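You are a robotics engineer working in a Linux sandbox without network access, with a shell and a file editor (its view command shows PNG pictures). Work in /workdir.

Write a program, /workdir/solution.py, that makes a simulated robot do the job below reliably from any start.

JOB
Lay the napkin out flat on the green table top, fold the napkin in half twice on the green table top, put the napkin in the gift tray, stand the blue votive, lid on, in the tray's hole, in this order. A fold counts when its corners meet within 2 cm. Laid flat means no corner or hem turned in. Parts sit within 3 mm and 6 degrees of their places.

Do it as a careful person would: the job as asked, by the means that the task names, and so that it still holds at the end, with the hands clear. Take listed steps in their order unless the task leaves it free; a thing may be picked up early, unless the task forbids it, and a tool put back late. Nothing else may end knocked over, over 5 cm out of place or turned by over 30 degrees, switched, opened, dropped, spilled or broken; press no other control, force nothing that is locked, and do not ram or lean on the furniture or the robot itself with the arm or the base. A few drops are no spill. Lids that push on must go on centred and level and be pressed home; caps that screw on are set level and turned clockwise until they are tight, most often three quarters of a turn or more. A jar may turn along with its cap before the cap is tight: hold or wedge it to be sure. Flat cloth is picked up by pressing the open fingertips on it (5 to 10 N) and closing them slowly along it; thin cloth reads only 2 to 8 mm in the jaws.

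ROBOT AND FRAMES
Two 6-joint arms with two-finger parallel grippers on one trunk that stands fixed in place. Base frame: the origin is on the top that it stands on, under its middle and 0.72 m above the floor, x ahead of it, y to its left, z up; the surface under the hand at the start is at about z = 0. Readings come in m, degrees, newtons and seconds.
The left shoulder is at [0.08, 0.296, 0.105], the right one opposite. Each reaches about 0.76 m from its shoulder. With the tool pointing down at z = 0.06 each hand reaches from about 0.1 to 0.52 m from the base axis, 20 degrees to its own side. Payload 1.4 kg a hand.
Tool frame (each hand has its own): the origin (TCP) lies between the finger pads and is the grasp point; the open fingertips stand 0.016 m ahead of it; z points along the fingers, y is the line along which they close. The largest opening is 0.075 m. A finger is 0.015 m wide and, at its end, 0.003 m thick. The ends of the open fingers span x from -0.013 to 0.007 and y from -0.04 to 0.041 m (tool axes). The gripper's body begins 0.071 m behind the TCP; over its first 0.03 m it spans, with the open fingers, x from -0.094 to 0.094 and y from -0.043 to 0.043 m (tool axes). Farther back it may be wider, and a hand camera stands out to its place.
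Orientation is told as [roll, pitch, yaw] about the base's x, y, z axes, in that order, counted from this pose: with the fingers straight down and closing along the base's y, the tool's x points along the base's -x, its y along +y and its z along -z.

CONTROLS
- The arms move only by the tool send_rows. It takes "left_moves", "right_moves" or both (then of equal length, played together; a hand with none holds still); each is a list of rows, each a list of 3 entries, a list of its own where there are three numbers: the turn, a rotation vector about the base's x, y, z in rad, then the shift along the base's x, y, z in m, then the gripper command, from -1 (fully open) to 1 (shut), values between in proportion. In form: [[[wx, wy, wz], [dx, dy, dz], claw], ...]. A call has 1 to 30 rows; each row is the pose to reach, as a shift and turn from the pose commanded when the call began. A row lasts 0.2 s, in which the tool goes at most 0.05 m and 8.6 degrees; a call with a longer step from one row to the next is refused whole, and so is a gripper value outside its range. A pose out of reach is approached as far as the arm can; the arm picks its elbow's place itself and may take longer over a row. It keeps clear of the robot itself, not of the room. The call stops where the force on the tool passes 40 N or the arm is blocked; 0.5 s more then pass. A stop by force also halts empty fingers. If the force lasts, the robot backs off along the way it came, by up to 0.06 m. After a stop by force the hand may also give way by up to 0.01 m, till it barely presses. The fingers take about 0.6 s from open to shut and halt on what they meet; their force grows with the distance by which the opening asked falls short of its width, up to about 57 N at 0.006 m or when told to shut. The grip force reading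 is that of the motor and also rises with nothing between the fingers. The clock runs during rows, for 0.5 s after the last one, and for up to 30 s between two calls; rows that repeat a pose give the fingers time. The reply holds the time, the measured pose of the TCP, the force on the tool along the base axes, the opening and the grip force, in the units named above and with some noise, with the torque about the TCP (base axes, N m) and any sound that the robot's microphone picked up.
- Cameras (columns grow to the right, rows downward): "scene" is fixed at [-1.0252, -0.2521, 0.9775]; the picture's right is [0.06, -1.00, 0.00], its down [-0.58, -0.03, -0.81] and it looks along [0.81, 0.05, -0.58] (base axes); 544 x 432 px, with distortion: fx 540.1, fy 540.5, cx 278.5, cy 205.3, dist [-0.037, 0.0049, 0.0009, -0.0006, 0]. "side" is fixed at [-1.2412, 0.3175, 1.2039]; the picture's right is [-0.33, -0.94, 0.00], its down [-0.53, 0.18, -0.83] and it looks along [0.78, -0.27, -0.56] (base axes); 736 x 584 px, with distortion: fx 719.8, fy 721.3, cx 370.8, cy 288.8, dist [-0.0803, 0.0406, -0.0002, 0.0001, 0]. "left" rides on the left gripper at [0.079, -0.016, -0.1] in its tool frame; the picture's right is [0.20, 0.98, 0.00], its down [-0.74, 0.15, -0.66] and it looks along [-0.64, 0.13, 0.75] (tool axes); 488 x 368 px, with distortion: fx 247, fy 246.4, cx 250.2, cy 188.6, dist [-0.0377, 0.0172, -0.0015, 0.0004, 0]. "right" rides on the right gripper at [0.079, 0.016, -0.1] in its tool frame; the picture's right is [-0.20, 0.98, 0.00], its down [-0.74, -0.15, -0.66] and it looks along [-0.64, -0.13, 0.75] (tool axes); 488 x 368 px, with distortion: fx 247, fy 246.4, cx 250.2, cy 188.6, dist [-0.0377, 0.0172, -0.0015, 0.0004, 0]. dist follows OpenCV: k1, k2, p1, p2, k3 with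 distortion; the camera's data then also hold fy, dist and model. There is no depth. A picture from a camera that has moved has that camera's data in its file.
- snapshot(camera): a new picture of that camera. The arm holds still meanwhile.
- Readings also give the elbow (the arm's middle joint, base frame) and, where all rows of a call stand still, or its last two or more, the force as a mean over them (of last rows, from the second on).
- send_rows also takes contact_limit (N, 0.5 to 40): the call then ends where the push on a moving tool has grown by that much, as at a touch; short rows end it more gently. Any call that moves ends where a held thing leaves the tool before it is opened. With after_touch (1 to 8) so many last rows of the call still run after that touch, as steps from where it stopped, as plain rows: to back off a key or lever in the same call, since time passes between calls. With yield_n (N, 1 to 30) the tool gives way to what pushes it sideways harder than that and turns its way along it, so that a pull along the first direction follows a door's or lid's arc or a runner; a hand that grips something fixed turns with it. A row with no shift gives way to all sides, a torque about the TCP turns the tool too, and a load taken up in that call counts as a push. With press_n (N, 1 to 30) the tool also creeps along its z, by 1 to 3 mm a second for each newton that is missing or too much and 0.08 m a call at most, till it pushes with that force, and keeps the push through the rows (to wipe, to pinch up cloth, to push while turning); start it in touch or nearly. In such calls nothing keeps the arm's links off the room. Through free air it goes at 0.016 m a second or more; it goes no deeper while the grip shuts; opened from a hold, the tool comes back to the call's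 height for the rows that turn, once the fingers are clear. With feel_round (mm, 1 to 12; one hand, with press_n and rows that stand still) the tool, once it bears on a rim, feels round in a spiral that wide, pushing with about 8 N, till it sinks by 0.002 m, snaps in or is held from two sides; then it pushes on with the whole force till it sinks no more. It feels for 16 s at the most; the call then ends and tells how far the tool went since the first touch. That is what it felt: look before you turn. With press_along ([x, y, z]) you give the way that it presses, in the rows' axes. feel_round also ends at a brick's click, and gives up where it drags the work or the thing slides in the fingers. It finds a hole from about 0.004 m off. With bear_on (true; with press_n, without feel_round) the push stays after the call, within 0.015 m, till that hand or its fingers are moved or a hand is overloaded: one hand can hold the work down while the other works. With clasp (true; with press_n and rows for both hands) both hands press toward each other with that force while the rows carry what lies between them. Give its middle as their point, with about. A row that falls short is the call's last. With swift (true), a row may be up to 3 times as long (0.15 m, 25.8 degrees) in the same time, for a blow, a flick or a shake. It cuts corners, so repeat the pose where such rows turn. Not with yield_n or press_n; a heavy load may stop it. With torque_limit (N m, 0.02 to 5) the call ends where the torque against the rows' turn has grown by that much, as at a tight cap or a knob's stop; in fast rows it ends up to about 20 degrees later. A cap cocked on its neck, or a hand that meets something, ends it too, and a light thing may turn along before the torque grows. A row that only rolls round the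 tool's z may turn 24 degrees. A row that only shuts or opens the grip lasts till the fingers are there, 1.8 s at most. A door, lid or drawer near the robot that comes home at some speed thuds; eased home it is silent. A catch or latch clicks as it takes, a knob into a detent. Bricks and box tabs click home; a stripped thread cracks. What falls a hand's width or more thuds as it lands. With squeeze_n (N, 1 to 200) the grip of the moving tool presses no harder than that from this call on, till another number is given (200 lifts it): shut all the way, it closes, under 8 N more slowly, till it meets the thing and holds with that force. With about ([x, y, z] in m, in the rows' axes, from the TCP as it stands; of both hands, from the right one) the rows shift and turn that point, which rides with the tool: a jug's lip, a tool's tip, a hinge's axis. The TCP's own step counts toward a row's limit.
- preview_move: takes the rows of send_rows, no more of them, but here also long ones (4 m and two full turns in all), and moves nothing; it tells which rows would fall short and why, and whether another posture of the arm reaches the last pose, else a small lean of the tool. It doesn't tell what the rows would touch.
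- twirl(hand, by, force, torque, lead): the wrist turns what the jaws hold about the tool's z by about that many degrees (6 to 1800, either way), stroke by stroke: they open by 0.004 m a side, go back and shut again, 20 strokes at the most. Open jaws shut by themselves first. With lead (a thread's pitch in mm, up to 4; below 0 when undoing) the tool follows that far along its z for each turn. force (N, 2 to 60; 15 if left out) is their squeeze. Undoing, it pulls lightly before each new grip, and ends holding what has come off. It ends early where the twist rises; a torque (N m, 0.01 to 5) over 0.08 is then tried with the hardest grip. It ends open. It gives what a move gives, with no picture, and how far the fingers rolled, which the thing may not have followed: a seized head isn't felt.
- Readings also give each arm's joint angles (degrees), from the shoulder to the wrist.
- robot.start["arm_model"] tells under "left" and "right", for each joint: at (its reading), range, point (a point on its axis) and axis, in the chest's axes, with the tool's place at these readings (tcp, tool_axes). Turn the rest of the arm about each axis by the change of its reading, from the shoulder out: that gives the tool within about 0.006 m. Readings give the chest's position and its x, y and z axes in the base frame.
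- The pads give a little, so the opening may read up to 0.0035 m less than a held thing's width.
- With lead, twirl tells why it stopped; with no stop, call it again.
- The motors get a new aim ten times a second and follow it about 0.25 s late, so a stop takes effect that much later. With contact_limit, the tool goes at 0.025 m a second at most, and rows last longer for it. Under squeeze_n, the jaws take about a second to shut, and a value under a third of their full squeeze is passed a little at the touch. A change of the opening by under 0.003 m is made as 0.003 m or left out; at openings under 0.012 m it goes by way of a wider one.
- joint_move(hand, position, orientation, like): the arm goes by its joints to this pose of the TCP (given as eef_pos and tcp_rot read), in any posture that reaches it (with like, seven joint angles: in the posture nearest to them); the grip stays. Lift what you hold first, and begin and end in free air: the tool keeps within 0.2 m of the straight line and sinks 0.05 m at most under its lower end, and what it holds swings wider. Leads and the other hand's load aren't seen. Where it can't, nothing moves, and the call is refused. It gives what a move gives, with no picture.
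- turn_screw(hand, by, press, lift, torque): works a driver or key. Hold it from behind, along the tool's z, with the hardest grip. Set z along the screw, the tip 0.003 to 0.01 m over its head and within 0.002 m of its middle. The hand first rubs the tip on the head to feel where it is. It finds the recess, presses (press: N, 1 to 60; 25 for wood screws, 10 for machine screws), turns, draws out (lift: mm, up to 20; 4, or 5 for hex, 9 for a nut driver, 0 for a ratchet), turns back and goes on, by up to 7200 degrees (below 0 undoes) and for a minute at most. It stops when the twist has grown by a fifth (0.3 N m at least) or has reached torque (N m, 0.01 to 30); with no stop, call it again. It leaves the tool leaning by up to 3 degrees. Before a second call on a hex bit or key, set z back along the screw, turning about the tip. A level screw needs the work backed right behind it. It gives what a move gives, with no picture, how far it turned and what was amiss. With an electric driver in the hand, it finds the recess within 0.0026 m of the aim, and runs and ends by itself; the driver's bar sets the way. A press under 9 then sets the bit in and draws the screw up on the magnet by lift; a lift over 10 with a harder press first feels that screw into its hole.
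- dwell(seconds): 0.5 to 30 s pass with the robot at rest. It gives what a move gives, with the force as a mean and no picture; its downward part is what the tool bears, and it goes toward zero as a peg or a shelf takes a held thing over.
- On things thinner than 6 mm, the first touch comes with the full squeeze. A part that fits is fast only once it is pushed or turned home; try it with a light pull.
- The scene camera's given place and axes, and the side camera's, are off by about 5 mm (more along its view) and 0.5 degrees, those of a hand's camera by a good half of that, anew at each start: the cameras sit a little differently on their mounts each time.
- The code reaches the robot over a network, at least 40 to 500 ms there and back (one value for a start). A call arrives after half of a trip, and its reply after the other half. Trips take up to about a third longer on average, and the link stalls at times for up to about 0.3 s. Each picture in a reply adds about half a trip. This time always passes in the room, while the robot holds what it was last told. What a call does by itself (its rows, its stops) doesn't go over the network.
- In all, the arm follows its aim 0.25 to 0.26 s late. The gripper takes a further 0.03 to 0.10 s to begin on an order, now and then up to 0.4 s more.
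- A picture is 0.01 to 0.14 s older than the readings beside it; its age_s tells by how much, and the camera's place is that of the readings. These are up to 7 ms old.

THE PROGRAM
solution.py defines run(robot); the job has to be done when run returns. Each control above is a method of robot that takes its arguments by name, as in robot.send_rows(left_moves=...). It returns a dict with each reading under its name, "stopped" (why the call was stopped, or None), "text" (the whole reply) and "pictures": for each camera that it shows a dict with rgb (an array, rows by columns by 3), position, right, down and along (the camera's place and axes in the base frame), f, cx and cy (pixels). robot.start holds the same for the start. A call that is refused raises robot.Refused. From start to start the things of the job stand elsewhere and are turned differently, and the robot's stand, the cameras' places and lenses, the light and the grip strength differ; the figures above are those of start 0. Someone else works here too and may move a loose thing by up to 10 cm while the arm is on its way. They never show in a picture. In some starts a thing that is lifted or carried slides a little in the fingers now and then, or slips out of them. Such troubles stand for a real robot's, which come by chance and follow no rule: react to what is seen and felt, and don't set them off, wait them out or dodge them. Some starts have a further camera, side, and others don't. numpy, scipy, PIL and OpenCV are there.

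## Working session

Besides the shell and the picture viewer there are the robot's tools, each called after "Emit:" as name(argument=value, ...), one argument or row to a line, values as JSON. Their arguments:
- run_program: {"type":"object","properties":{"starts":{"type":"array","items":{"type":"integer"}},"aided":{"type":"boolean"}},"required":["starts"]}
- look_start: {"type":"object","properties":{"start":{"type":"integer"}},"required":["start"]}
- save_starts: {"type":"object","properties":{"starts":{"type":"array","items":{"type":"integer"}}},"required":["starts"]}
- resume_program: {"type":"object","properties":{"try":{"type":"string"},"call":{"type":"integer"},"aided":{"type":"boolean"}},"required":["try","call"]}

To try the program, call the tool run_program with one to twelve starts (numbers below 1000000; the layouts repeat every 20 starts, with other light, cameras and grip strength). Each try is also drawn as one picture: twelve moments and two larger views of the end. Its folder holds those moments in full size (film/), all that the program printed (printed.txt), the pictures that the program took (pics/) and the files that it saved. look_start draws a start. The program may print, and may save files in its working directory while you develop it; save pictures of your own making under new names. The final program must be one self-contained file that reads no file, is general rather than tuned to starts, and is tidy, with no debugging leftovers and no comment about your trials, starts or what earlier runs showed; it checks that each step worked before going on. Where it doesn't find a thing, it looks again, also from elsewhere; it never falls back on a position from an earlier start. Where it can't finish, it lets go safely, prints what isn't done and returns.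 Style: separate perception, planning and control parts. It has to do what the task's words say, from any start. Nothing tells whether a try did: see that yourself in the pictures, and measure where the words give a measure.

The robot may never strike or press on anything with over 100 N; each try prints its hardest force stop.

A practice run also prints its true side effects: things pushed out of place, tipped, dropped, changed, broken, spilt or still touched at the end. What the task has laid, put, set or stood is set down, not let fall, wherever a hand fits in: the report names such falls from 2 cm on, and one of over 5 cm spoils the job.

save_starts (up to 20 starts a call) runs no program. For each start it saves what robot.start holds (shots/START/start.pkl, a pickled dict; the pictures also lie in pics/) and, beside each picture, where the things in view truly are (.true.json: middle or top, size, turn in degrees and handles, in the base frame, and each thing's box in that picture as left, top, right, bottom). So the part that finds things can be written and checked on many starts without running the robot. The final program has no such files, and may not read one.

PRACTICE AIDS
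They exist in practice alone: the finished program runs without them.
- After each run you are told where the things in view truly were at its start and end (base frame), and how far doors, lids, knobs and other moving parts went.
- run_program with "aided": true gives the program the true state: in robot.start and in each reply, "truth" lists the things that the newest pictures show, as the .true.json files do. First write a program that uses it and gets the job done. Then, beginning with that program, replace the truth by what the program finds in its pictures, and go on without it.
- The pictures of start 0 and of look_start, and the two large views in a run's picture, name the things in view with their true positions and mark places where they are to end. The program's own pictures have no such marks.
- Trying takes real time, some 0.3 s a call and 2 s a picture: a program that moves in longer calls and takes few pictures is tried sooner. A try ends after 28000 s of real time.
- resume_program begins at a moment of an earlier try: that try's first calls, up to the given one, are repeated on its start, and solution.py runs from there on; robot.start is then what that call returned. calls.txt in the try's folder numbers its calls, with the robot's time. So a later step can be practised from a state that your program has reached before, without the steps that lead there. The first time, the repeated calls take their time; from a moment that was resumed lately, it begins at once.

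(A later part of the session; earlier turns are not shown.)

```bash
cd /workdir; cat src/m_hands.py
```

```text
class Hands:
    """What the hands do with cloth."""

    PINCH_PRESS, RELEASE_PRESS, SQUEEZE = 7.5, 3, 52
    THINNEST, TIGHT = 0.0004, 0.0045       # openings: with any cloth, and with all layers clamped

    def __init__(self, motion, eyes):
        self.motion, self.eyes = motion, eyes

    def park(self, hand, aside=0.12, roll=0.0):
        """Takes the hand out of the other one's way, to that far outside its own foot."""
        motion, arm = self.motion, self.motion.arms[hand]
        point = at_height(arm.chain.foot + [0.15, SIGN[hand] * aside], 0.15)
        motion.travel({hand: arm.reach(point, arm.easy_axes(point, arm.facing(point) + roll)[None])[0][0]}, FULL_OPENING)

    def holds_cloth(self, *hands):
        return all(self.THINNEST < self.motion.reading(h, "opening") < 0.02 for h in hands)

    def through(self, stages, **options):
        """Takes both hands through the stages; returns whether they got there with the cloth."""
        stopped = self.motion.go({h: [stage[h] for stage in stages] for h in HANDS}, slack=0.06, **options)
        if stopped == "fell short":
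            stopped = self.motion.go(stages[-1], slack=0.06)
        return not stopped and self.holds_cloth(*HANDS)

    def press(self, moves, force, speed=0.18, **options):
        """Sets the fingers on the table just below them and plays the moves, keeping up their push."""
        motion = self.motion
        paths = motion.plan(moves, speed, least_rows=3)[0]
        motion.play({h: [(motion.aimed_joints(h), motion.opening[h])] * 5 + path for h, path in paths.items()},
                    rest=1, press_n=force, press_along=[0, 0, -1], **options)

    def hover(self, pinches):
        """Brings the open hands above their pinches."""
        postures, neighbour = {}, None
        for hand, pinch in pinches.items():
            arm = self.motion.arms[hand]
            q, reached = arm.reach(at_height(pinch.place, 0.004), pinch.axes[None])
            postures[hand], miss = arm.follow(at_height(pinch.place, 0.07), pinch.axes, q[0], neighbour)
            neighbour = arm.balls(postures[hand])
            if not reached[0] or miss > 0.02:
                return False
        return not self.motion.travel(postures, FULL_OPENING, floor=0.06)

    def look_again(self, hand, pinch, napkin):
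        """Aims the pinch anew from close by. Returns whether the cloth is still where it was."""
        view = self.eyes.picture(hand)
        if pinch.corner:
            corners = ClothView(view, pinch.corner.point, 0.08, self.eyes.open_table).corners()
            offsets = [c.point - pinch.corner.point for c in corners if c.score > 0.6 * pinch.corner.score]
            offset = min(offsets, key=np.linalg.norm, default=np.ones(2))
            if np.linalg.norm(offset) < 0.012:
                pinch.place = pinch.place + offset
                return True
        return not napkin.has_moved(view, 0.018 if napkin.area < 0.8 * SIDE ** 2 else 0.007)

    def come_down(self, pinches, napkin):
        """Brings the open fingers down onto the cloth. With a map of the napkin, the hands look first."""
        if not self.hover(pinches) or napkin and not all(self.look_again(h, p, napkin) for h, p in pinches.items()):
            return False
        return self.touch_down(pinches)

    def touch_down(self, pinches):
        return not self.motion.go({h: [Move(tip_over(p.place, z, p.axes), p.axes, p.opening) for z in (0.02, 0.006)]
                                   for h, p in pinches.items()}, speed=0.12, least_rows=2)

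    def pinch(self, pinches, napkin=None):
        """Pinches up the cloth; returns whether all the hands hold it. A hand that comes up empty tries again."""
        motion = self.motion
        down = self.come_down(pinches, napkin)
        for tries_left in (2, 1, 0):
            if not down:
                break
            self.press({h: [Move(motion.aim(h)[0] + at_height(p.gather, 0.0) * share, opening=p.opening * (1 - share))
                            for share in (0.5, 1.0)] for h, p in pinches.items()}, self.PINCH_PRESS, squeeze_n=self.SQUEEZE)
            pinches = {h: p.bolder() for h, p in pinches.items() if not self.holds_cloth(h)}
            if not pinches:
                return True
            if tries_left:
                motion.go({h: Move(motion.aim(h)[0] + UP * 0.018, opening=0.02) for h in pinches}, least_rows=3)
                down = self.touch_down(pinches)
        return False

    def unpinch(self, pinches, wider=0.014):
        """Undoes pinches on the table, the fingers wiping the cloth back to where they took it from."""
        motion = self.motion
        self.press({h: [Move(motion.aim(h)[0] - at_height(p.gather, 0.0) * share * (1 + wider / p.opening),
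                             opening=(p.opening + wider) * share) for share in (0.4, 0.7, 1.0)] for h, p in pinches.items()},
                   self.RELEASE_PRESS)

    def put_down(self, pinches):
        """Lowers whatever the hands hold to the table and lets go."""
        motion = self.motion
        shut = {h: p for h, p in pinches.items() if motion.opening[h] < 0.02}
        aims = {h: motion.aim(h) for h in shut}
        if any(point[2] > 0.02 for point, _ in aims.values()):
            middle = np.mean([point for point, _ in aims.values()], axis=0)
            shift = np.array([np.clip(middle[0] - middle[2], 0.14, 0.28) - middle[0], 0.0])
            motion.go({h: Move.easy(motion.arms[h], at_height(point[:2] + shift, 0.012), yaw_of(axes)) for h, (point, axes) in aims.items()},
                      slack=0.06)
            motion.go({h: Move(opening=Hold.OPENING) for h in shut}, least_rows=3)
        elif shut:
            self.unpinch(shut, wider=0.004)

    def draw_out(self, hand):
        """Hangs the cloth from the one hand that holds it, draws it across the middle of the table and lets go."""
        motion, (point, axes) = self.motion, self.motion.aim(hand)
        way = [at_height(point, max(point[2], 0.12))]
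        way += [[0.22, SIGN[hand] * y, z] for y, z in ((-0.14, 0.4), (0.0, 0.2), (0.13, 0.04), (0.17, 0.012))]
        if motion.go({hand: [Move.easy(motion.arms[hand], place, yaw_of(axes)) for place in way]}, speed=0.22, slack=0.06):
            return False
        return not motion.go({hand: Move(opening=Hold.OPENING)}, least_rows=3)

    def streak(self, hand, pinch, napkin):
        """Draws the cloth out from one pinch."""
        self.park(OTHER[hand])
        done = self.pinch({hand: pinch}, napkin) and self.draw_out(hand)
        self.put_down({hand: pinch})
        return done

    def spread(self, spread, napkin):
        """Hangs the cloth from two pinches, draws it taut and lays it down. If a hand loses it, the other draws it out."""
        if self.pinch(spread.carry.take, napkin):
            hang = Hang(spread, self.motion.arms, {h: self.motion.aim(h) for h in HANDS})
            if self.hang_up(hang) and self.lay_down(hang):
                self.unpinch(hang.releases())
                return True
            for hand in HANDS:
                if self.holds_cloth(hand) and not self.holds_cloth(OTHER[hand]) and self.motion.aim(hand)[0][2] > 0.06:
                    self.park(OTHER[hand])
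                    self.draw_out(hand)
        self.put_down(spread.carry.take)
        return False

    def gap(self):
        return float(np.linalg.norm((self.motion.tip("left")[0] - self.motion.tip("right")[0])[:2]))

    def hang_up(self, hang):
        """Lifts the cloth and draws it taut; returns whether it hangs so."""
        if not self.through(hang.lift(), speed=0.2):
            return False
        self.through([hang.stretched()], contact_limit=7)
        hang.gap = np.clip(self.gap() - 0.003, hang.gap, hang.widest)
        return self.holds_cloth(*HANDS)

    def lay_down(self, hang):
        """Shakes the cloth out, lets it come to rest and lays it down."""
        stages, speeds = zip(*hang.lay())
        return (self.through(hang.shake() + [hang.ready()], speed=[0.5] * 6 + [0.15], rest=5)
                and self.through(stages, speed=speeds))

    def pinch_in_turn(self, fold, napkin):
        """For pinches too close for two upright hands: the right hand goes first and stays tilted out of the way."""
        motion, tilted = self.motion, Abreast(fold.centre, fold.line, 0.0, -2, 42, fold.inward).axes("right")
        self.park("left", aside=-0.02, roll=-1.6)
        if not self.pinch({"right": fold.pinches["right"]}, napkin):
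            return False
        place = motion.aim("right")[0]
        motion.go({"right": [Move(at_height(place, 0.007)), Move(at_height(place, 0.014), tilted)]})
        return self.holds_cloth("right") and self.pinch({"left": fold.pinches["left"]})

    def fold(self, fold, napkin):
        """Makes the fold; returns whether the cloth was held till it lay on the table."""
        motion = self.motion
        if self.pinch_in_turn(fold, napkin) if fold.inward else self.pinch(fold.pinches, napkin):
            lift, lay = ([{h: stage.move(h, fold.gap) for h in HANDS} for stage in stages] for stages in (fold.lift, fold.lay))
            if self.through(lift, speed=0.13, rest=2) and self.through(lay, speed=fold.FLICK_SPEEDS):
                back = at_height(-heading(fold.trail), 0.0)
                motion.go({h: Move(motion.aim(h)[0] + 0.012 * back, opening=0.025) for h in HANDS}, least_rows=4)
                motion.go({h: [Move(motion.aim(h)[0] + 0.025 * back + UP * z) for z in (0.003, 0.06)] for h in HANDS}, speed=0.1)
                return True
        self.put_down(fold.pinches)
        return False

    def slide(self, hand, delivery, napkin):
        """Draws the folded napkin along the table under the fingertips."""
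        if self.come_down({hand: delivery.slide}, napkin):
            end = delivery.slide_end
            self.press({hand: Move(at_height(end.point, self.motion.aim(hand)[0][2]), end.axes)}, self.RELEASE_PRESS, speed=0.07)

    def deliver(self, hand, delivery, napkin, tray, find_tray):
        """Draws the folded napkin into the tray, which `find_tray` finds again on the way."""
        motion = self.motion
        if self.pinch({hand: delivery.pinch}, napkin) and not motion.go({hand: delivery.approach(tray)}, speed=0.15, rest=1):
            tray = find_tray()
            if self.holds_cloth(hand) and not motion.go({hand: delivery.entry(tray)}, speed=0.15):
                turned = yaw_of(motion.aim(hand)[1]) - delivery.yaw
                gather = turn(UP * turned)[:2, :2] @ delivery.pinch.gather
                self.unpinch({hand: Pinch(motion.aim(hand)[0], None, delivery.OPENING, gather)}, wider=0.004)
                return True
        self.put_down({hand: delivery.pinch})
        return False
```

```bash
cd /workdir; cat src/p_job.py; cat /tmp/w/driver.py; cat lib/exp.py lib/x.py
```

```text
class Job:
    """The steps of the job, each checked by looking. `to_do` lists what is not done yet."""

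    ROUNDS, TRIES = 24, 4

    def __init__(self, motion, eyes):
        self.motion, self.eyes = motion, eyes
        self.hands, self.parts = Hands(motion, eyes), Parts(motion, eyes)
        self.tray = self.votive = self.lid = None
        self.rounds_left = self.ROUNDS
        self.steps_done = 0

    STEPS = ("lay the napkin out flat", "fold it in half", "fold it in half again", "put it in the tray",
             "put the lid on the votive", "stand the votive in the tray's hole")

    def do(self):
        napkin = self.lay_out(self.survey_anew())
        while not self.fold_into_tray(napkin):
            napkin = self.lay_out(self.spread_out(self.survey_anew(), [])[0])
        self.put_lid_on()
        self.stand_votive()

    def done(self, count):
        self.steps_done = count
        print(f"{self.motion.reply['clock']:.0f} s, done: {self.STEPS[count - 1]}")

    def clear_hands(self):
        """Lowers whatever is still held till it bears on something, lets go and takes the hands away."""
        motion = self.motion
        shut = [h for h in HANDS if motion.opening[h] == 0]
        if shut:
            motion.go({h: Move(at_height(motion.aim(h)[0], 0.01)) for h in shut}, contact_limit=8, slack=0.06)
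            motion.go({h: Move(opening=FULL_OPENING) for h in shut}, least_rows=3)
        for hand in HANDS:
            self.hands.park(hand)

    def survey(self, region):
        """Looks at the napkin, which is expected in that region, until its whole outline has been seen."""
        middle = region[:, 1].mean()
        napkin = ClothMap([0.2, middle], 0.4, self.eyes.open_table)
        targets = {h: region[SIGN[h] * (region[:, 1] - middle) > -0.03] for h in HANDS}
        for count in range(4):
            for view in self.eyes.look(targets):
                napkin.add(view)
            rim = napkin.unseen_rim()
            if napkin.area < 0.004:
                targets = {h: disc_points([0.2, middle + SIGN[h] * (0.1 + 0.08 * count)], 0.22) for h in HANDS}
            elif len(rim) < 60:
                break
            else:
                targets = {self.parts.nearest_hand(np.median(rim, axis=0)): rim[::len(rim) // 24]}
        if napkin.area < 0.004:
            raise Unfinished("the napkin was not found")
        return napkin

    def survey_anew(self):
        """Looks at the napkin where the scene camera sees it, or else between the arms."""
        points = self.parts.see("scene").napkin_points(0.02)
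        return self.survey(disc_points(np.median(points, axis=0) if len(points) > 60 else [0.2, 0.0], 0.17))

    def spread_out(self, napkin, tried):
        """One round of spreading. Returns the napkin as it then lies, and the holds that are not worth trying next."""
        self.steps_done, self.rounds_left = 0, self.rounds_left - 1
        if self.rounds_left < 0:
            raise Unfinished("the napkin would not come right")
        spread = best_spread(napkin, self.motion.arms, tried)
        streak = None if spread else best_streak(napkin, self.motion.arms, tried)
        if not spread and not streak:
            raise Unfinished("the napkin is out of reach")
        if spread and self.hands.spread(spread, napkin):
            return self.survey(spread.region()), [spread.lay.places(min(spread.widest, SIDE))]
        if streak and self.hands.streak(*streak, napkin):
            return self.survey(disc_points([0.22, 0.0], 0.2)), []
        return self.survey_anew(), tried + [[hold.point for hold in spread.holds] if spread else [streak[1].place]]

    def lay_out(self, napkin):
        tried = []
        while not napkin.lies_neat(0):
            napkin, tried = self.spread_out(napkin, tried)
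        self.done(1)
        return napkin

    def fold_into_tray(self, napkin):
        """Folds the flat napkin twice and puts it in the tray. A step is tried again while the napkin lies as before it.
        Returns False if the napkin has to be laid out anew."""
        for folds, plan in enumerate((first_fold, second_fold)):
            for _ in range(self.TRIES):
                fold = plan(napkin.quadrangle())
                napkin = self.survey(fold.region()) if self.hands.fold(fold, napkin) else self.survey_anew()
                if not napkin.lies_neat(folds):
                    break
            if not napkin.lies_neat(folds + 1):
                return False
            self.done(folds + 2)
        for _ in range(self.TRIES):
            if self.put_in_tray(napkin):
                self.done(4)
                return True
            napkin = self.survey_anew()
            if not napkin.lies_neat(2):
                break
        return False

    def find_tray(self):
        self.tray, view = self.parts.search("tray", lambda view: view.tray(), 0.15, self.tray)
        return view

    def see_tray(self, view):
        self.tray = view.tray(self.tray) or view.tray() or self.tray
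        return self.tray

    def put_in_tray(self, napkin):
        """Returns whether the napkin is then seen in the tray."""
        self.find_tray()
        hand = self.parts.nearest_hand(self.tray.place)
        self.hands.park(OTHER[hand])
        delivery = Delivery(self.motion.arms[hand], napkin.quadrangle(), self.tray)
        if delivery.slide:
            self.hands.slide(hand, delivery, napkin)
            napkin = self.survey(disc_points(delivery.slide_end.point[:2] - 0.065 * heading(delivery.yaw), 0.12))
            self.hands.park(OTHER[hand])
            delivery = Delivery(self.motion.arms[hand], napkin.quadrangle(), self.tray)
        self.hands.deliver(hand, delivery, napkin, self.tray, lambda: self.see_tray(self.parts.see(hand)))
        return self.find_tray().holds_napkin(self.tray)

    def move_part(self, shape, pose, fin_yaw, target, clear, hover, force, home):
        """Takes the lid or the votive and seats it at the place that `target` tells, from a picture or from memory.
        Returns whether it has been let go there."""
        parts, hand = self.parts, self.parts.nearest_hand(pose.place)
        cost, q = part_grip(self.motion.arms[hand], shape, pose, fin_yaw)
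        held = parts.take(hand, shape, pose, q) if np.isfinite(cost) else None
        if held is None:
            return False
        for _ in range(3):
            if parts.carry(hand, shape, held, target(None), clear):
                held, place = parts.lower(hand, shape, held, target, [hover, hover])
                if place is not None and parts.seat(hand, held, place, force, home):
                    parts.let_go(hand, shape)
                    return True
            if not parts.holds(hand, shape):
                break
        parts.set_back(hand, shape, held, pose.place)
        return False

    def lid_seat(self, view):
        found = view and (view.round_thing_near(VOTIVE, self.votive) or view.round_thing(VOTIVE))
        self.votive = found or self.votive
        return self.votive.place + UP * LID_SEAT if found or not view else None

    def hole_floor(self, view):
        hole = view and view.hole(self.see_tray(view))
        return (hole.place if hole else self.tray.at(HOLE_MIDDLE)) + UP * (TRAY_FLOOR - HOLE_MIDDLE[2])

    def put_lid_on(self):
        parts = self.parts
        for _ in range(self.TRIES):
            self.votive = parts.search("votive", lambda view: view.round_thing(VOTIVE), 0.03, self.votive)[0]
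            self.lid, view = parts.search("lid", lambda view: view.round_thing(LID), 0.03, self.lid)
            if self.move_part(LID, self.lid, view.fin_yaw(self.lid), self.lid_seat, 0.088, 0.02, 10, -0.002):
                shut = parts.see(parts.nearest_hand(self.votive.place)).round_thing_near(SHUT_VOTIVE, self.votive)
                if shut:
                    self.votive = shut
                    return self.done(5)
        raise Unfinished("the lid would not go on")

    def stand_votive(self):
        parts = self.parts
        for _ in range(self.TRIES):
            self.find_tray()
            self.votive = parts.search("votive", lambda view: view.round_thing(SHUT_VOTIVE), 0.03, self.votive)[0]
            if self.move_part(SHUT_VOTIVE, self.votive, None, self.hole_floor, 0.058, 0.036, 6, 0.005):
                view = parts.see(parts.nearest_hand(self.tray.place))
                place = self.hole_floor(None)
                standing = view.round_thing_near(SHUT_VOTIVE, Pose(place))
                if standing and np.linalg.norm(standing.place - place) < 0.01:
                    return self.done(6)
        raise Unfinished("the votive would not go into the hole")


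def run(robot):
    motion = Motion(robot, robot.start["arm_model"])
    job = Job(motion, Eyes(motion, robot.start))
    try:
        job.do()
    except (Unfinished, robot.Refused) as trouble:
        print(f"Giving up: {trouble}. Not done: {'; '.join(job.STEPS[job.steps_done:])}.")
    finally:
        job.clear_hands()
import sys; sys.path.insert(0,'/workdir/lib')
from x import *
import traceback
def run(robot):
    J=setup(robot);J.rounds_left=12
    try: J.do()
    except Exception: log(traceback.format_exc())
    J.clear_hands();log('END',J.steps_done,J.clock())
"""development wrappers: logging of every step"""
from dev import *
import dev
L,Rr=HANDS
class Spy:
    def __init__(s,rb): s.rb=rb;s.start=rb.start;s.Refused=rb.Refused;s.n=0
    def __getattr__(s,k):
        f=getattr(s.rb,k)
        def g(**o):
            r=f(**o);s.n+=1
            st=r.get('stopped');short=[l for l in r.get('text','').split('\n') if 'short' in l or 'keep' in l or 'sound' in l.lower()]
            if (st and 'contact_limit' not in o) or short: log('   !',k,r.get('clock'),(st or '')[:160],[x[:200] for x in short])
            return r
        return g
def wrapm(obj,name,after,before=None):
    f=getattr(obj,name)
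    def g(*a,**k):
        if before:before(*a,**k)
        r=f(*a,**k)
        if after:after(r,*a,**k)
        return r
    setattr(obj,name,g)
def mm(x):return (1000*np.asarray(x)).round().astype(int).tolist()
def spread_of(P): return round(1000*cdist(P[:,:2],P[:,:2]).max())
def fold_gaps(P):
    d=np.linalg.norm(P[:,:2]-np.roll(P,-1,0)[:,:2],axis=1);return mm(d[::2] if d[::2].sum()<d[1::2].sum() else d[1::2])
def setup(robot,resume=None):
    st=robot.start;spy=Spy(robot);m=Motion(spy,MODEL)
    if st['clock']>0:
        K=pickle.load(open(f'/workdir/runs/{resume}/calib.pkl','rb'))
        for h in HANDS:
            o=m.reply[h+'_opening'];m.opening[h]=0 if o<.012 else o
        e=DevEyes.__new__(DevEyes);e.motion=m;e.shots=[];e.tag='';e.truth=st.get('truth');e.tints,room,e.calibration=K
        e.cameras=e.calibration.cameras;e.room=Room(room.table_back,[a.chain.foot for a in m.arms.values()])
        for h,a in e.calibration.arms.items():m.arms[h].offset,m.arms[h].base,m.arms[h].room=a.offset,a.base,e.room
        e.calibration.arms=m.arms
    else: e=DevEyes(m,st)
    J=Job(m,e);H=J.hands;P=J.parts;n=[0];clock=lambda:f"t{m.reply['clock']:.0f} #{spy.n}";K={};J.K=K;J.clock=clock
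    def tr(r,c):
        for t in e.truth or []:
            if 'centre' in t:K[t['name'][-3:]]=t
    wrapm(e,'picture',tr)
    def pre(*a,**k): e.tag=f's{n[0]}';n[0]+=1
    def sv(M,*a,**k):
        pickle.dump((e.tints,e.room,e.calibration),open('calib.pkl','wb'));T=K.get('kin');cs=M.corners();out=[]
        for c in cs:
            t='-'
            if T:
                Q=np.array(T['own_corners']);G=c.eye+(Q-c.eye)*((c.eye[2]-.001)/(c.eye[2]-Q[:,2:]));d=np.linalg.norm(G[:,:2]-c.point,axis=1)
                if d.min()<.012:t=int(d.argmin())
            if c.score>.2 or t!='-':out.append(f"{c.score:.2f}{'W' if c.hem else 'O'}{c.hemmed_side}:{t}")
        box=M.quadrangle()
        log('SURVEY',e.tag,clock(),'views',len(M.views),'area %.2f'%(M.area/SIDE**2),mm(np.linalg.norm(box-np.roll(box,-1,0),axis=1)),T and T['lies_open'],*out)
        if T:Q=np.array(T['own_corners']);log('    true',mm(Q),mm(np.linalg.norm(Q-np.roll(Q,-1,0),axis=1)),spread_of(Q))
        e.tag='close'
    wrapm(J,'survey',sv,pre)
    def pl(r,ps,*a):
        for h,p in ps.items():log('   pinch',h[0],clock(),mm(p.place),'lean %.0f yaw %.0f'%(np.degrees(np.arcsin(p.axes[2,0])),np.degrees(yaw_of(p.axes))),'tip',mm(m.tip(h)[0]),m.reply[h+'_opening'],'OK' if r else 'FAIL')
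    wrapm(H,'pinch',pl)
    wrapm(H,'look_again',lambda r,h,*a:r or log('   moved',h));wrapm(H,'hover',lambda r,ps:r or log('   no hover'))
    def sp(s,*a):
        log('SPREAD',''.join('C' if x.corner else 'p' for x in s.holds),'promise %.2f whole %d trail %.0f cost %.2f'%(s.promise,s.whole,s.lay.trail,s.carry.cost),
            [mm(x.point) for x in s.holds],'askew',[round(np.degrees(wrap(yaw_of(s.carry.take[h].axes)+np.pi/2-x.line,np.pi))) for h,x in zip(s.lay.hands,s.holds)])
    wrapm(H,'spread',lambda r,*a:r or log(' spread FAILED',clock()),sp)
    def top(r,stages,**k):
        if k.get('rest')==5 and J.diagnose:
            e.tag='hang'+str(n[0]-1);e.picture('scene');e.tag='close';T=K.get('kin');T and log('   hang',mm(T['own_corners']),'gap',mm(H.gap()),m.reply['left_opening'],m.reply['right_opening'])
    J.diagnose=True;wrapm(H,'through',top)
    def pr(r,moves,force,**k):
        for h in moves:
            if 'squeeze_n' in k and not H.holds_cloth(h):
                log('   EMPTY',h,mm(m.tip(h)[0]),m.reply[h+'_opening'],m.reply[h+'_force'])
                if J.diagnose:e.tag='empty';e.picture(h);e.tag='close'
    wrapm(H,'press',pr)
    wrapm(H,'streak',lambda r,*a:log(' streak done',r,clock()),lambda h,*a:log('STREAK',h))
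    wrapm(H,'fold',lambda r,*a:log(' fold done',r,clock()),lambda *a:log('FOLD',clock()))
    wrapm(H,'deliver',lambda r,*a:log(' deliver done',r,clock()),lambda *a:log('DELIVER',clock()))
    wrapm(H,'through',lambda r,st,**k:r or 'contact_limit' in k or log('   through failed',m.reply['left_opening'],m.reply['right_opening'],mm(m.tip(L)[0]),mm(m.tip(Rr)[0])))
    def gl(r,goals,*a,**k):
        if r and 'contact_limit' not in k:log('   go:',r[:60],{h[0]:mm(m.aim(h)[0]) for h in goals})
        if k.get('contact_limit')==7:log('   stretch',bool(r),mm(m.tip(L)[0]-m.tip(Rr)[0]),m.reply['left_force'],m.reply['right_force'])
    wrapm(m,'go',gl);wrapm(m,'travel',lambda r,h,*a,**k:r and log('   travel:',list(h),r[:60]))
    def st(tag,r=None):log('  ',tag,clock(),r,'tip',mm(m.tip(Rr)[0]),m.reply['right_opening'],*[f"{k} {mm(K[k]['centre'])} {K[k]['tilt']}" for k in('lid','dle') if k in K])
    wrapm(P,'search',lambda r,name,*a:st('found '+name,mm(r[0].place)),lambda name,*a:setattr(e,'tag','find'+name[0]))
    wrapm(P,'take',lambda r,*a:st('took',r and mm(r.place)),lambda *a:setattr(e,'tag','take'))
    wrapm(P,'carry',lambda r,*a:r or st('carry failed'))
    wrapm(P,'lower',lambda r,*a:st('lowered',(mm(r[0].place),None if r[1] is None else mm(r[1]))),lambda *a:setattr(e,'tag','lower'))
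    wrapm(P,'seat',lambda r,h,held,place,*a:st('seated',(r,mm(P.height(h,held)-place[2]))),lambda *a:setattr(e,'tag','seat'))
    wrapm(P,'set_back',lambda r,*a:st('set back'))
    def dn(r,count):
        T=K.get('kin');Q=T and np.array(T['own_corners'])
        log('DONE',count,clock(),*([T['lies_open'],'gaps',fold_gaps(Q),'spread',spread_of(Q),mm(Q)] if T else []))
    wrapm(J,'done',dn)
    def pit(r,*a):
        T=K.get('kin');log(' in tray',r,clock(),*([spread_of(np.array(T['own_corners'])),mm(T['own_corners'])] if T else []))
    wrapm(J,'put_in_tray',pit)
    return J
"""helpers for single experiments"""
from exp import *
def nap(e,cam='scene'):
    e.picture(cam);T=e.nap();P=np.array(T['own_corners']);log('TRUTH',e.tag,e.motion.reply['clock'],T['lies_open'],(1000*P).round().astype(int).tolist());return P
def drag(J,strokes,force=3,yaws=None):
    m,H=J.motion,J.hands
    for h,(a,b) in strokes.items():
        p=at_height(a,.05);arm=m.arms[h];ax=arm.easy_axes(p,arm.facing(p) if yaws is None else yaws[h])
        q,_=arm.follow(p+UP*.04,ax,arm.reach(p,ax[None])[0][0],m.balls(OTHER[h]));m.travel({h:q},0.0,floor=.06)
    m.go({h:Move(at_height(a,.014)) for h,(a,b) in strokes.items()},speed=.12)
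    H.touch_down({h:a for h,(a,b) in strokes.items()})
    H.press({h:[Move(at_height(b,m.aim(h)[0][2]))] for h,(a,b) in strokes.items()},force)
    for h in strokes:say(m,h,'dragged')
    m.go({h:Move(m.aim(h)[0]+UP*.06) for h in strokes},speed=.12)
def view(J,tag,h,c,r):
    J.eyes.tag=tag;J.eyes.look({h:disc_points(c,r)});T=J.eyes.nap();P=np.array(T['own_corners']);log('TRUTH',tag,J.motion.reply['clock'],T['lies_open'],(1000*P).round().astype(int).tolist());return P
def grip_at(J,h,hold,yaw):
    g=Grips(J.motion.arms[h],hold,np.array([yaw]),None);return g.q[0]
def corner_hold(P,i,margin=.01):
    inw=unit(unit(P[(i+1)%4]-P[i])+unit(P[(i-1)%4]-P[i]));return Hold(P[i],bearing(inw),0,margin)
def shot(J,tag,*hs):
    J.eyes.tag=tag
    for h in hs:J.eyes.picture(h)
    T=J.eyes.nap();P=np.array(T['own_corners']);log('TRUTH',tag,J.motion.reply['clock'],T['lies_open'],(1000*P).round().astype(int).tolist());J.eyes.tag='close';return P
def post(J,h,p,ax):
    q,ok=J.motion.arms[h].reach(at_height(p,.004),ax[None]);assert ok[0],(h,p);return q[0]
def iron(J,h,corner,inw,yaw,depth=.05,force=3):
    m,H=J.motion,J.hands;a=corner+depth*heading(inw);ax=tool_axes(yaw);q=post(J,h,a,ax)
    above,_=m.arms[h].follow(at_height(a,.08),ax,q,m.balls(OTHER[h]));m.travel({h:above},0.0,floor=.07)
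    m.go({h:Move(at_height(a,.012),ax)},speed=.12);H.touch_down({h:a});z=m.aim(h)[0][2]
    H.press({h:[Move(at_height(a-s*.0375*heading(inw),z),opening=.075*s) for s in(.33,.66,1)]},force);say(m,h,'ironed')
    m.go({h:Move(m.aim(h)[0]+UP*.08)},speed=.15)
def mid_pinch(J,pts,axs,opening=.036,force=6):
    m,H=J.motion,J.hands
    for h in pts:
        q=post(J,h,pts[h],axs[h]);above,miss=m.arms[h].follow(at_height(pts[h],.08),axs[h],q,m.balls(OTHER[h]));m.travel({h:above},opening,floor=.07)
    m.go({h:Move(at_height(pts[h],.014),axs[h]) for h in pts},speed=.12)
    for h in pts:H.touch_down({h:pts[h]})
    H.press({h:[Move(opening=opening/2),Move(opening=0)] for h in pts},force)
    for h in pts:say(m,h,'pinched')

def both_views(J,tag,c=(.215,0),r=.16):
    J.eyes.tag=tag;J.eyes.look({h:np.array([[c[0]+a*r,c[1]+SIGN[h]*b*r,0] for a,b in[(-1,0),(-1,.5),(-1,1),(-.5,1),(0,1),(.5,1),(1,1),(1,.5),(1,0),(0,.3)]]) for h in HANDS})
    T=J.eyes.nap();P=np.array(T['own_corners']);log('TRUTH',tag,J.motion.reply['clock'],T['lies_open'],(1000*P).round().astype(int).tolist(),(1000*np.linalg.norm(P-np.roll(P,1,0),axis=1)).round());J.eyes.tag='close';return P
def press(J,moves,force,settle=5,**o):
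    m=J.motion;paths,_=m.plan(moves,least_rows=3)
    return m.play({h:[(m.aimed_joints(h),m.opening[h])]*settle+p for h,p in paths.items()},rest=1,press_n=force,press_along=[0,0,-1],**o)
def pinch2(J,starts,ends,axs,opening=.036,force=6,**o):
    m=J.motion;qs={}
    for h in starts:
        qs[h],_=m.arms[h].follow(at_height(starts[h],.07),axs[h],post(J,h,starts[h],axs[h]),None)
    m.travel(qs,opening,floor=.06)
    m.go({h:[Move(tip_over(starts[h],.02,axs[h]),axs[h]),Move(tip_over(starts[h],.006,axs[h]))] for h in starts},speed=.12,least_rows=2)
    for h in starts:say(m,h,'down')
    press(J,{h:[Move(m.aim(h)[0]+at_height(ends[h]-starts[h],0)*s,opening=opening*(1-s)) for s in(.5,1)] for h in starts},force,**o)
    for h in starts:say(m,h,'pinched')
def lean_axes(yaw,apart,toward):
    """lean `apart` about the closing axis, then lean toward"""
    return turn([toward[1],-toward[0],0.])@turn(yaw*UP)@TOOL_DOWN@turn([0,apart,0])
def fold1(J,P,bias=.003):
    m=J.motion
    a,b=(P[1]+P[2])/2,(P[0]+P[3])/2;d=unit(a-b);line=bearing(d);near=heading(line+np.pi/2)
    pts={L:a-.018*d+bias*near,Rr:b+.018*d+bias*near};yaws={L:line-np.pi,Rr:line};AP=-.2
    pinch2(J,pts,pts,{h:lean_axes(yaws[h],AP,(0,0)) for h in HANDS})
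    t={h:m.tip(h)[0] for h in HANDS};c0=(t[L]+t[Rr])[:2]/2;half=np.linalg.norm(t[L]-t[Rr])/2+.003
    def at(c,z,sw=0,lean=0):
        return {h:Move(at_height(c+SIGN[h]*half*heading(line+sw),z),lean_axes(yaws[h]+sw,AP,heading(line+sw-np.pi/2)*lean)) for h in HANDS}
    def thru(*st,**o):return m.go({h:[s[h] for s in st] for h in HANDS},**o)
    sw=R(90)-line;X=lambda x:np.array([x,0.])
    thru(at(c0,.1),at(X(.25),.165,sw,.3),at(X(.335),.16,sw,.6),speed=.15,rest=2);shot(J,'top',L)
    thru(at(X(.30),.125,sw,.6),at(X(.175),.025,sw,.3),at(X(.15),.012,sw,0),speed=.15)
    return half
def fold2(J,c,yaw=0,bias=.007,op=.06):
    m=J.motion;c=np.array(c)+[0,bias]
    pinch2(J,{Rr:c},{Rr:c},{Rr:tool_axes(yaw)},opening=op)
def tighten(J,hs):
    m=J.motion
    for _ in range(3):
        weak=[h for h in hs if m.reading(h,'gripper_force')<35]
        if not weak:break
        m.play({h:[(m.aimed_joints(h),o) for o in(.00375,0,0)] for h in weak})
        for h in weak:say(m,h,'tightened')
def box_of(J,v,c):
    M=ClothMap(c,.25,J.eyes.open_table);M.add(v);b,f=M.rectangle();log('box',(1000*b).round().tolist(),round(f,2),(1000*np.linalg.norm(b-np.roll(b,1,0),axis=1)).round());return b
import os
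def variant(name):
    n=0
    while True:
        try: os.makedirs(f'/workdir/data/var/{name}/{n}');log('VARIANT',n);return n
        except FileExistsError: n+=1
def pair_at(c,line,half,z,apart,tilt=0,yawoff=None):
    """hands on a line through c; left at the + end. tilt: fingers point to the right of the line"""
    out={}
    for h in HANDS:
        g=lambda v:v[h] if isinstance(v,dict) else v
        yaw=line-(np.pi if h==L else 0)+(g(yawoff) if yawoff else 0)
        out[h]=Move(at_height(np.asarray(c)+SIGN[h]*half*heading(line),z),lean_axes(yaw,-g(apart),heading(line-np.pi/2)*g(tilt)))
    return out
def thru(m,*st,**o):
    r=m.go({h:[s[h] for s in st] for h in HANDS},**o)
    if r:log('thru',r)
def report(m,tag,want=None):
    log(tag,'room %.3f'%m.arms[L].room_beside(m.aimed_joints(L),m.balls(Rr)),*[f"{h[0]} {m.aim(h)[0]} z{m.aim(h)[1][:,2]} q{np.degrees(m.aimed_joints(h)).round().astype(int)} dev{np.degrees(np.linalg.norm(turn_vector(want[h].axes@m.aim(h)[1].T))).round() if want else ''}" for h in HANDS])
def at_pt(m,h,p,yaw,extra=(0,0)):
    """easy axes plus an extra lean"""
    p=np.array(p,float);ax=m.arms[h].easy_axes(p,yaw);return Move(p,turn([extra[1],-extra[0],0.])@ax)
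def unpinch(J,shifts,opening=.05,force=3):
    m=J.motion
    press(J,{h:[Move(m.aim(h)[0]+at_height(d,0)*opening/2*s,opening=opening*s) for s in(.4,.7,1)] for h,d in shifts.items()},force)
    m.go({h:Move(m.aim(h)[0]+UP*.05) for h in shifts},speed=.15)
def tight2(J,h,fake=False):
    m=J.motion
    for k in range(3):
        if fake or m.reading(h,'opening')<.004:return True
        o=m.reading(h,'opening')+.003+.003*k
        m.go({h:[Move(m.aim(h)[0]+UP*.001,opening=o),Move(opening=0)]},least_rows=2);say(m,h,'tightened')
    return m.reading(h,'opening')<.004
def saved_map(J,run,tag):
    M=ClothMap([.2,0],.4,J.eyes.open_table)
    for s in load_shots(run):
        if s['tag']==tag and s['cam']!='scene':M.add(view_of(s))
    return M
def truth(J,tag,cam='scene'):
    J.eyes.tag=tag;J.eyes.picture(cam);T=J.eyes.nap();P=np.array(T['own_corners']);J.eyes.tag='close'
    log('  TRUTH',tag,J.clock(),T['lies_open'],mm(P),mm(np.linalg.norm(P-np.roll(P,-1,0),axis=1)),'tips',mm(J.motion.tip(L)[0]),mm(J.motion.tip(Rr)[0]));return P
```

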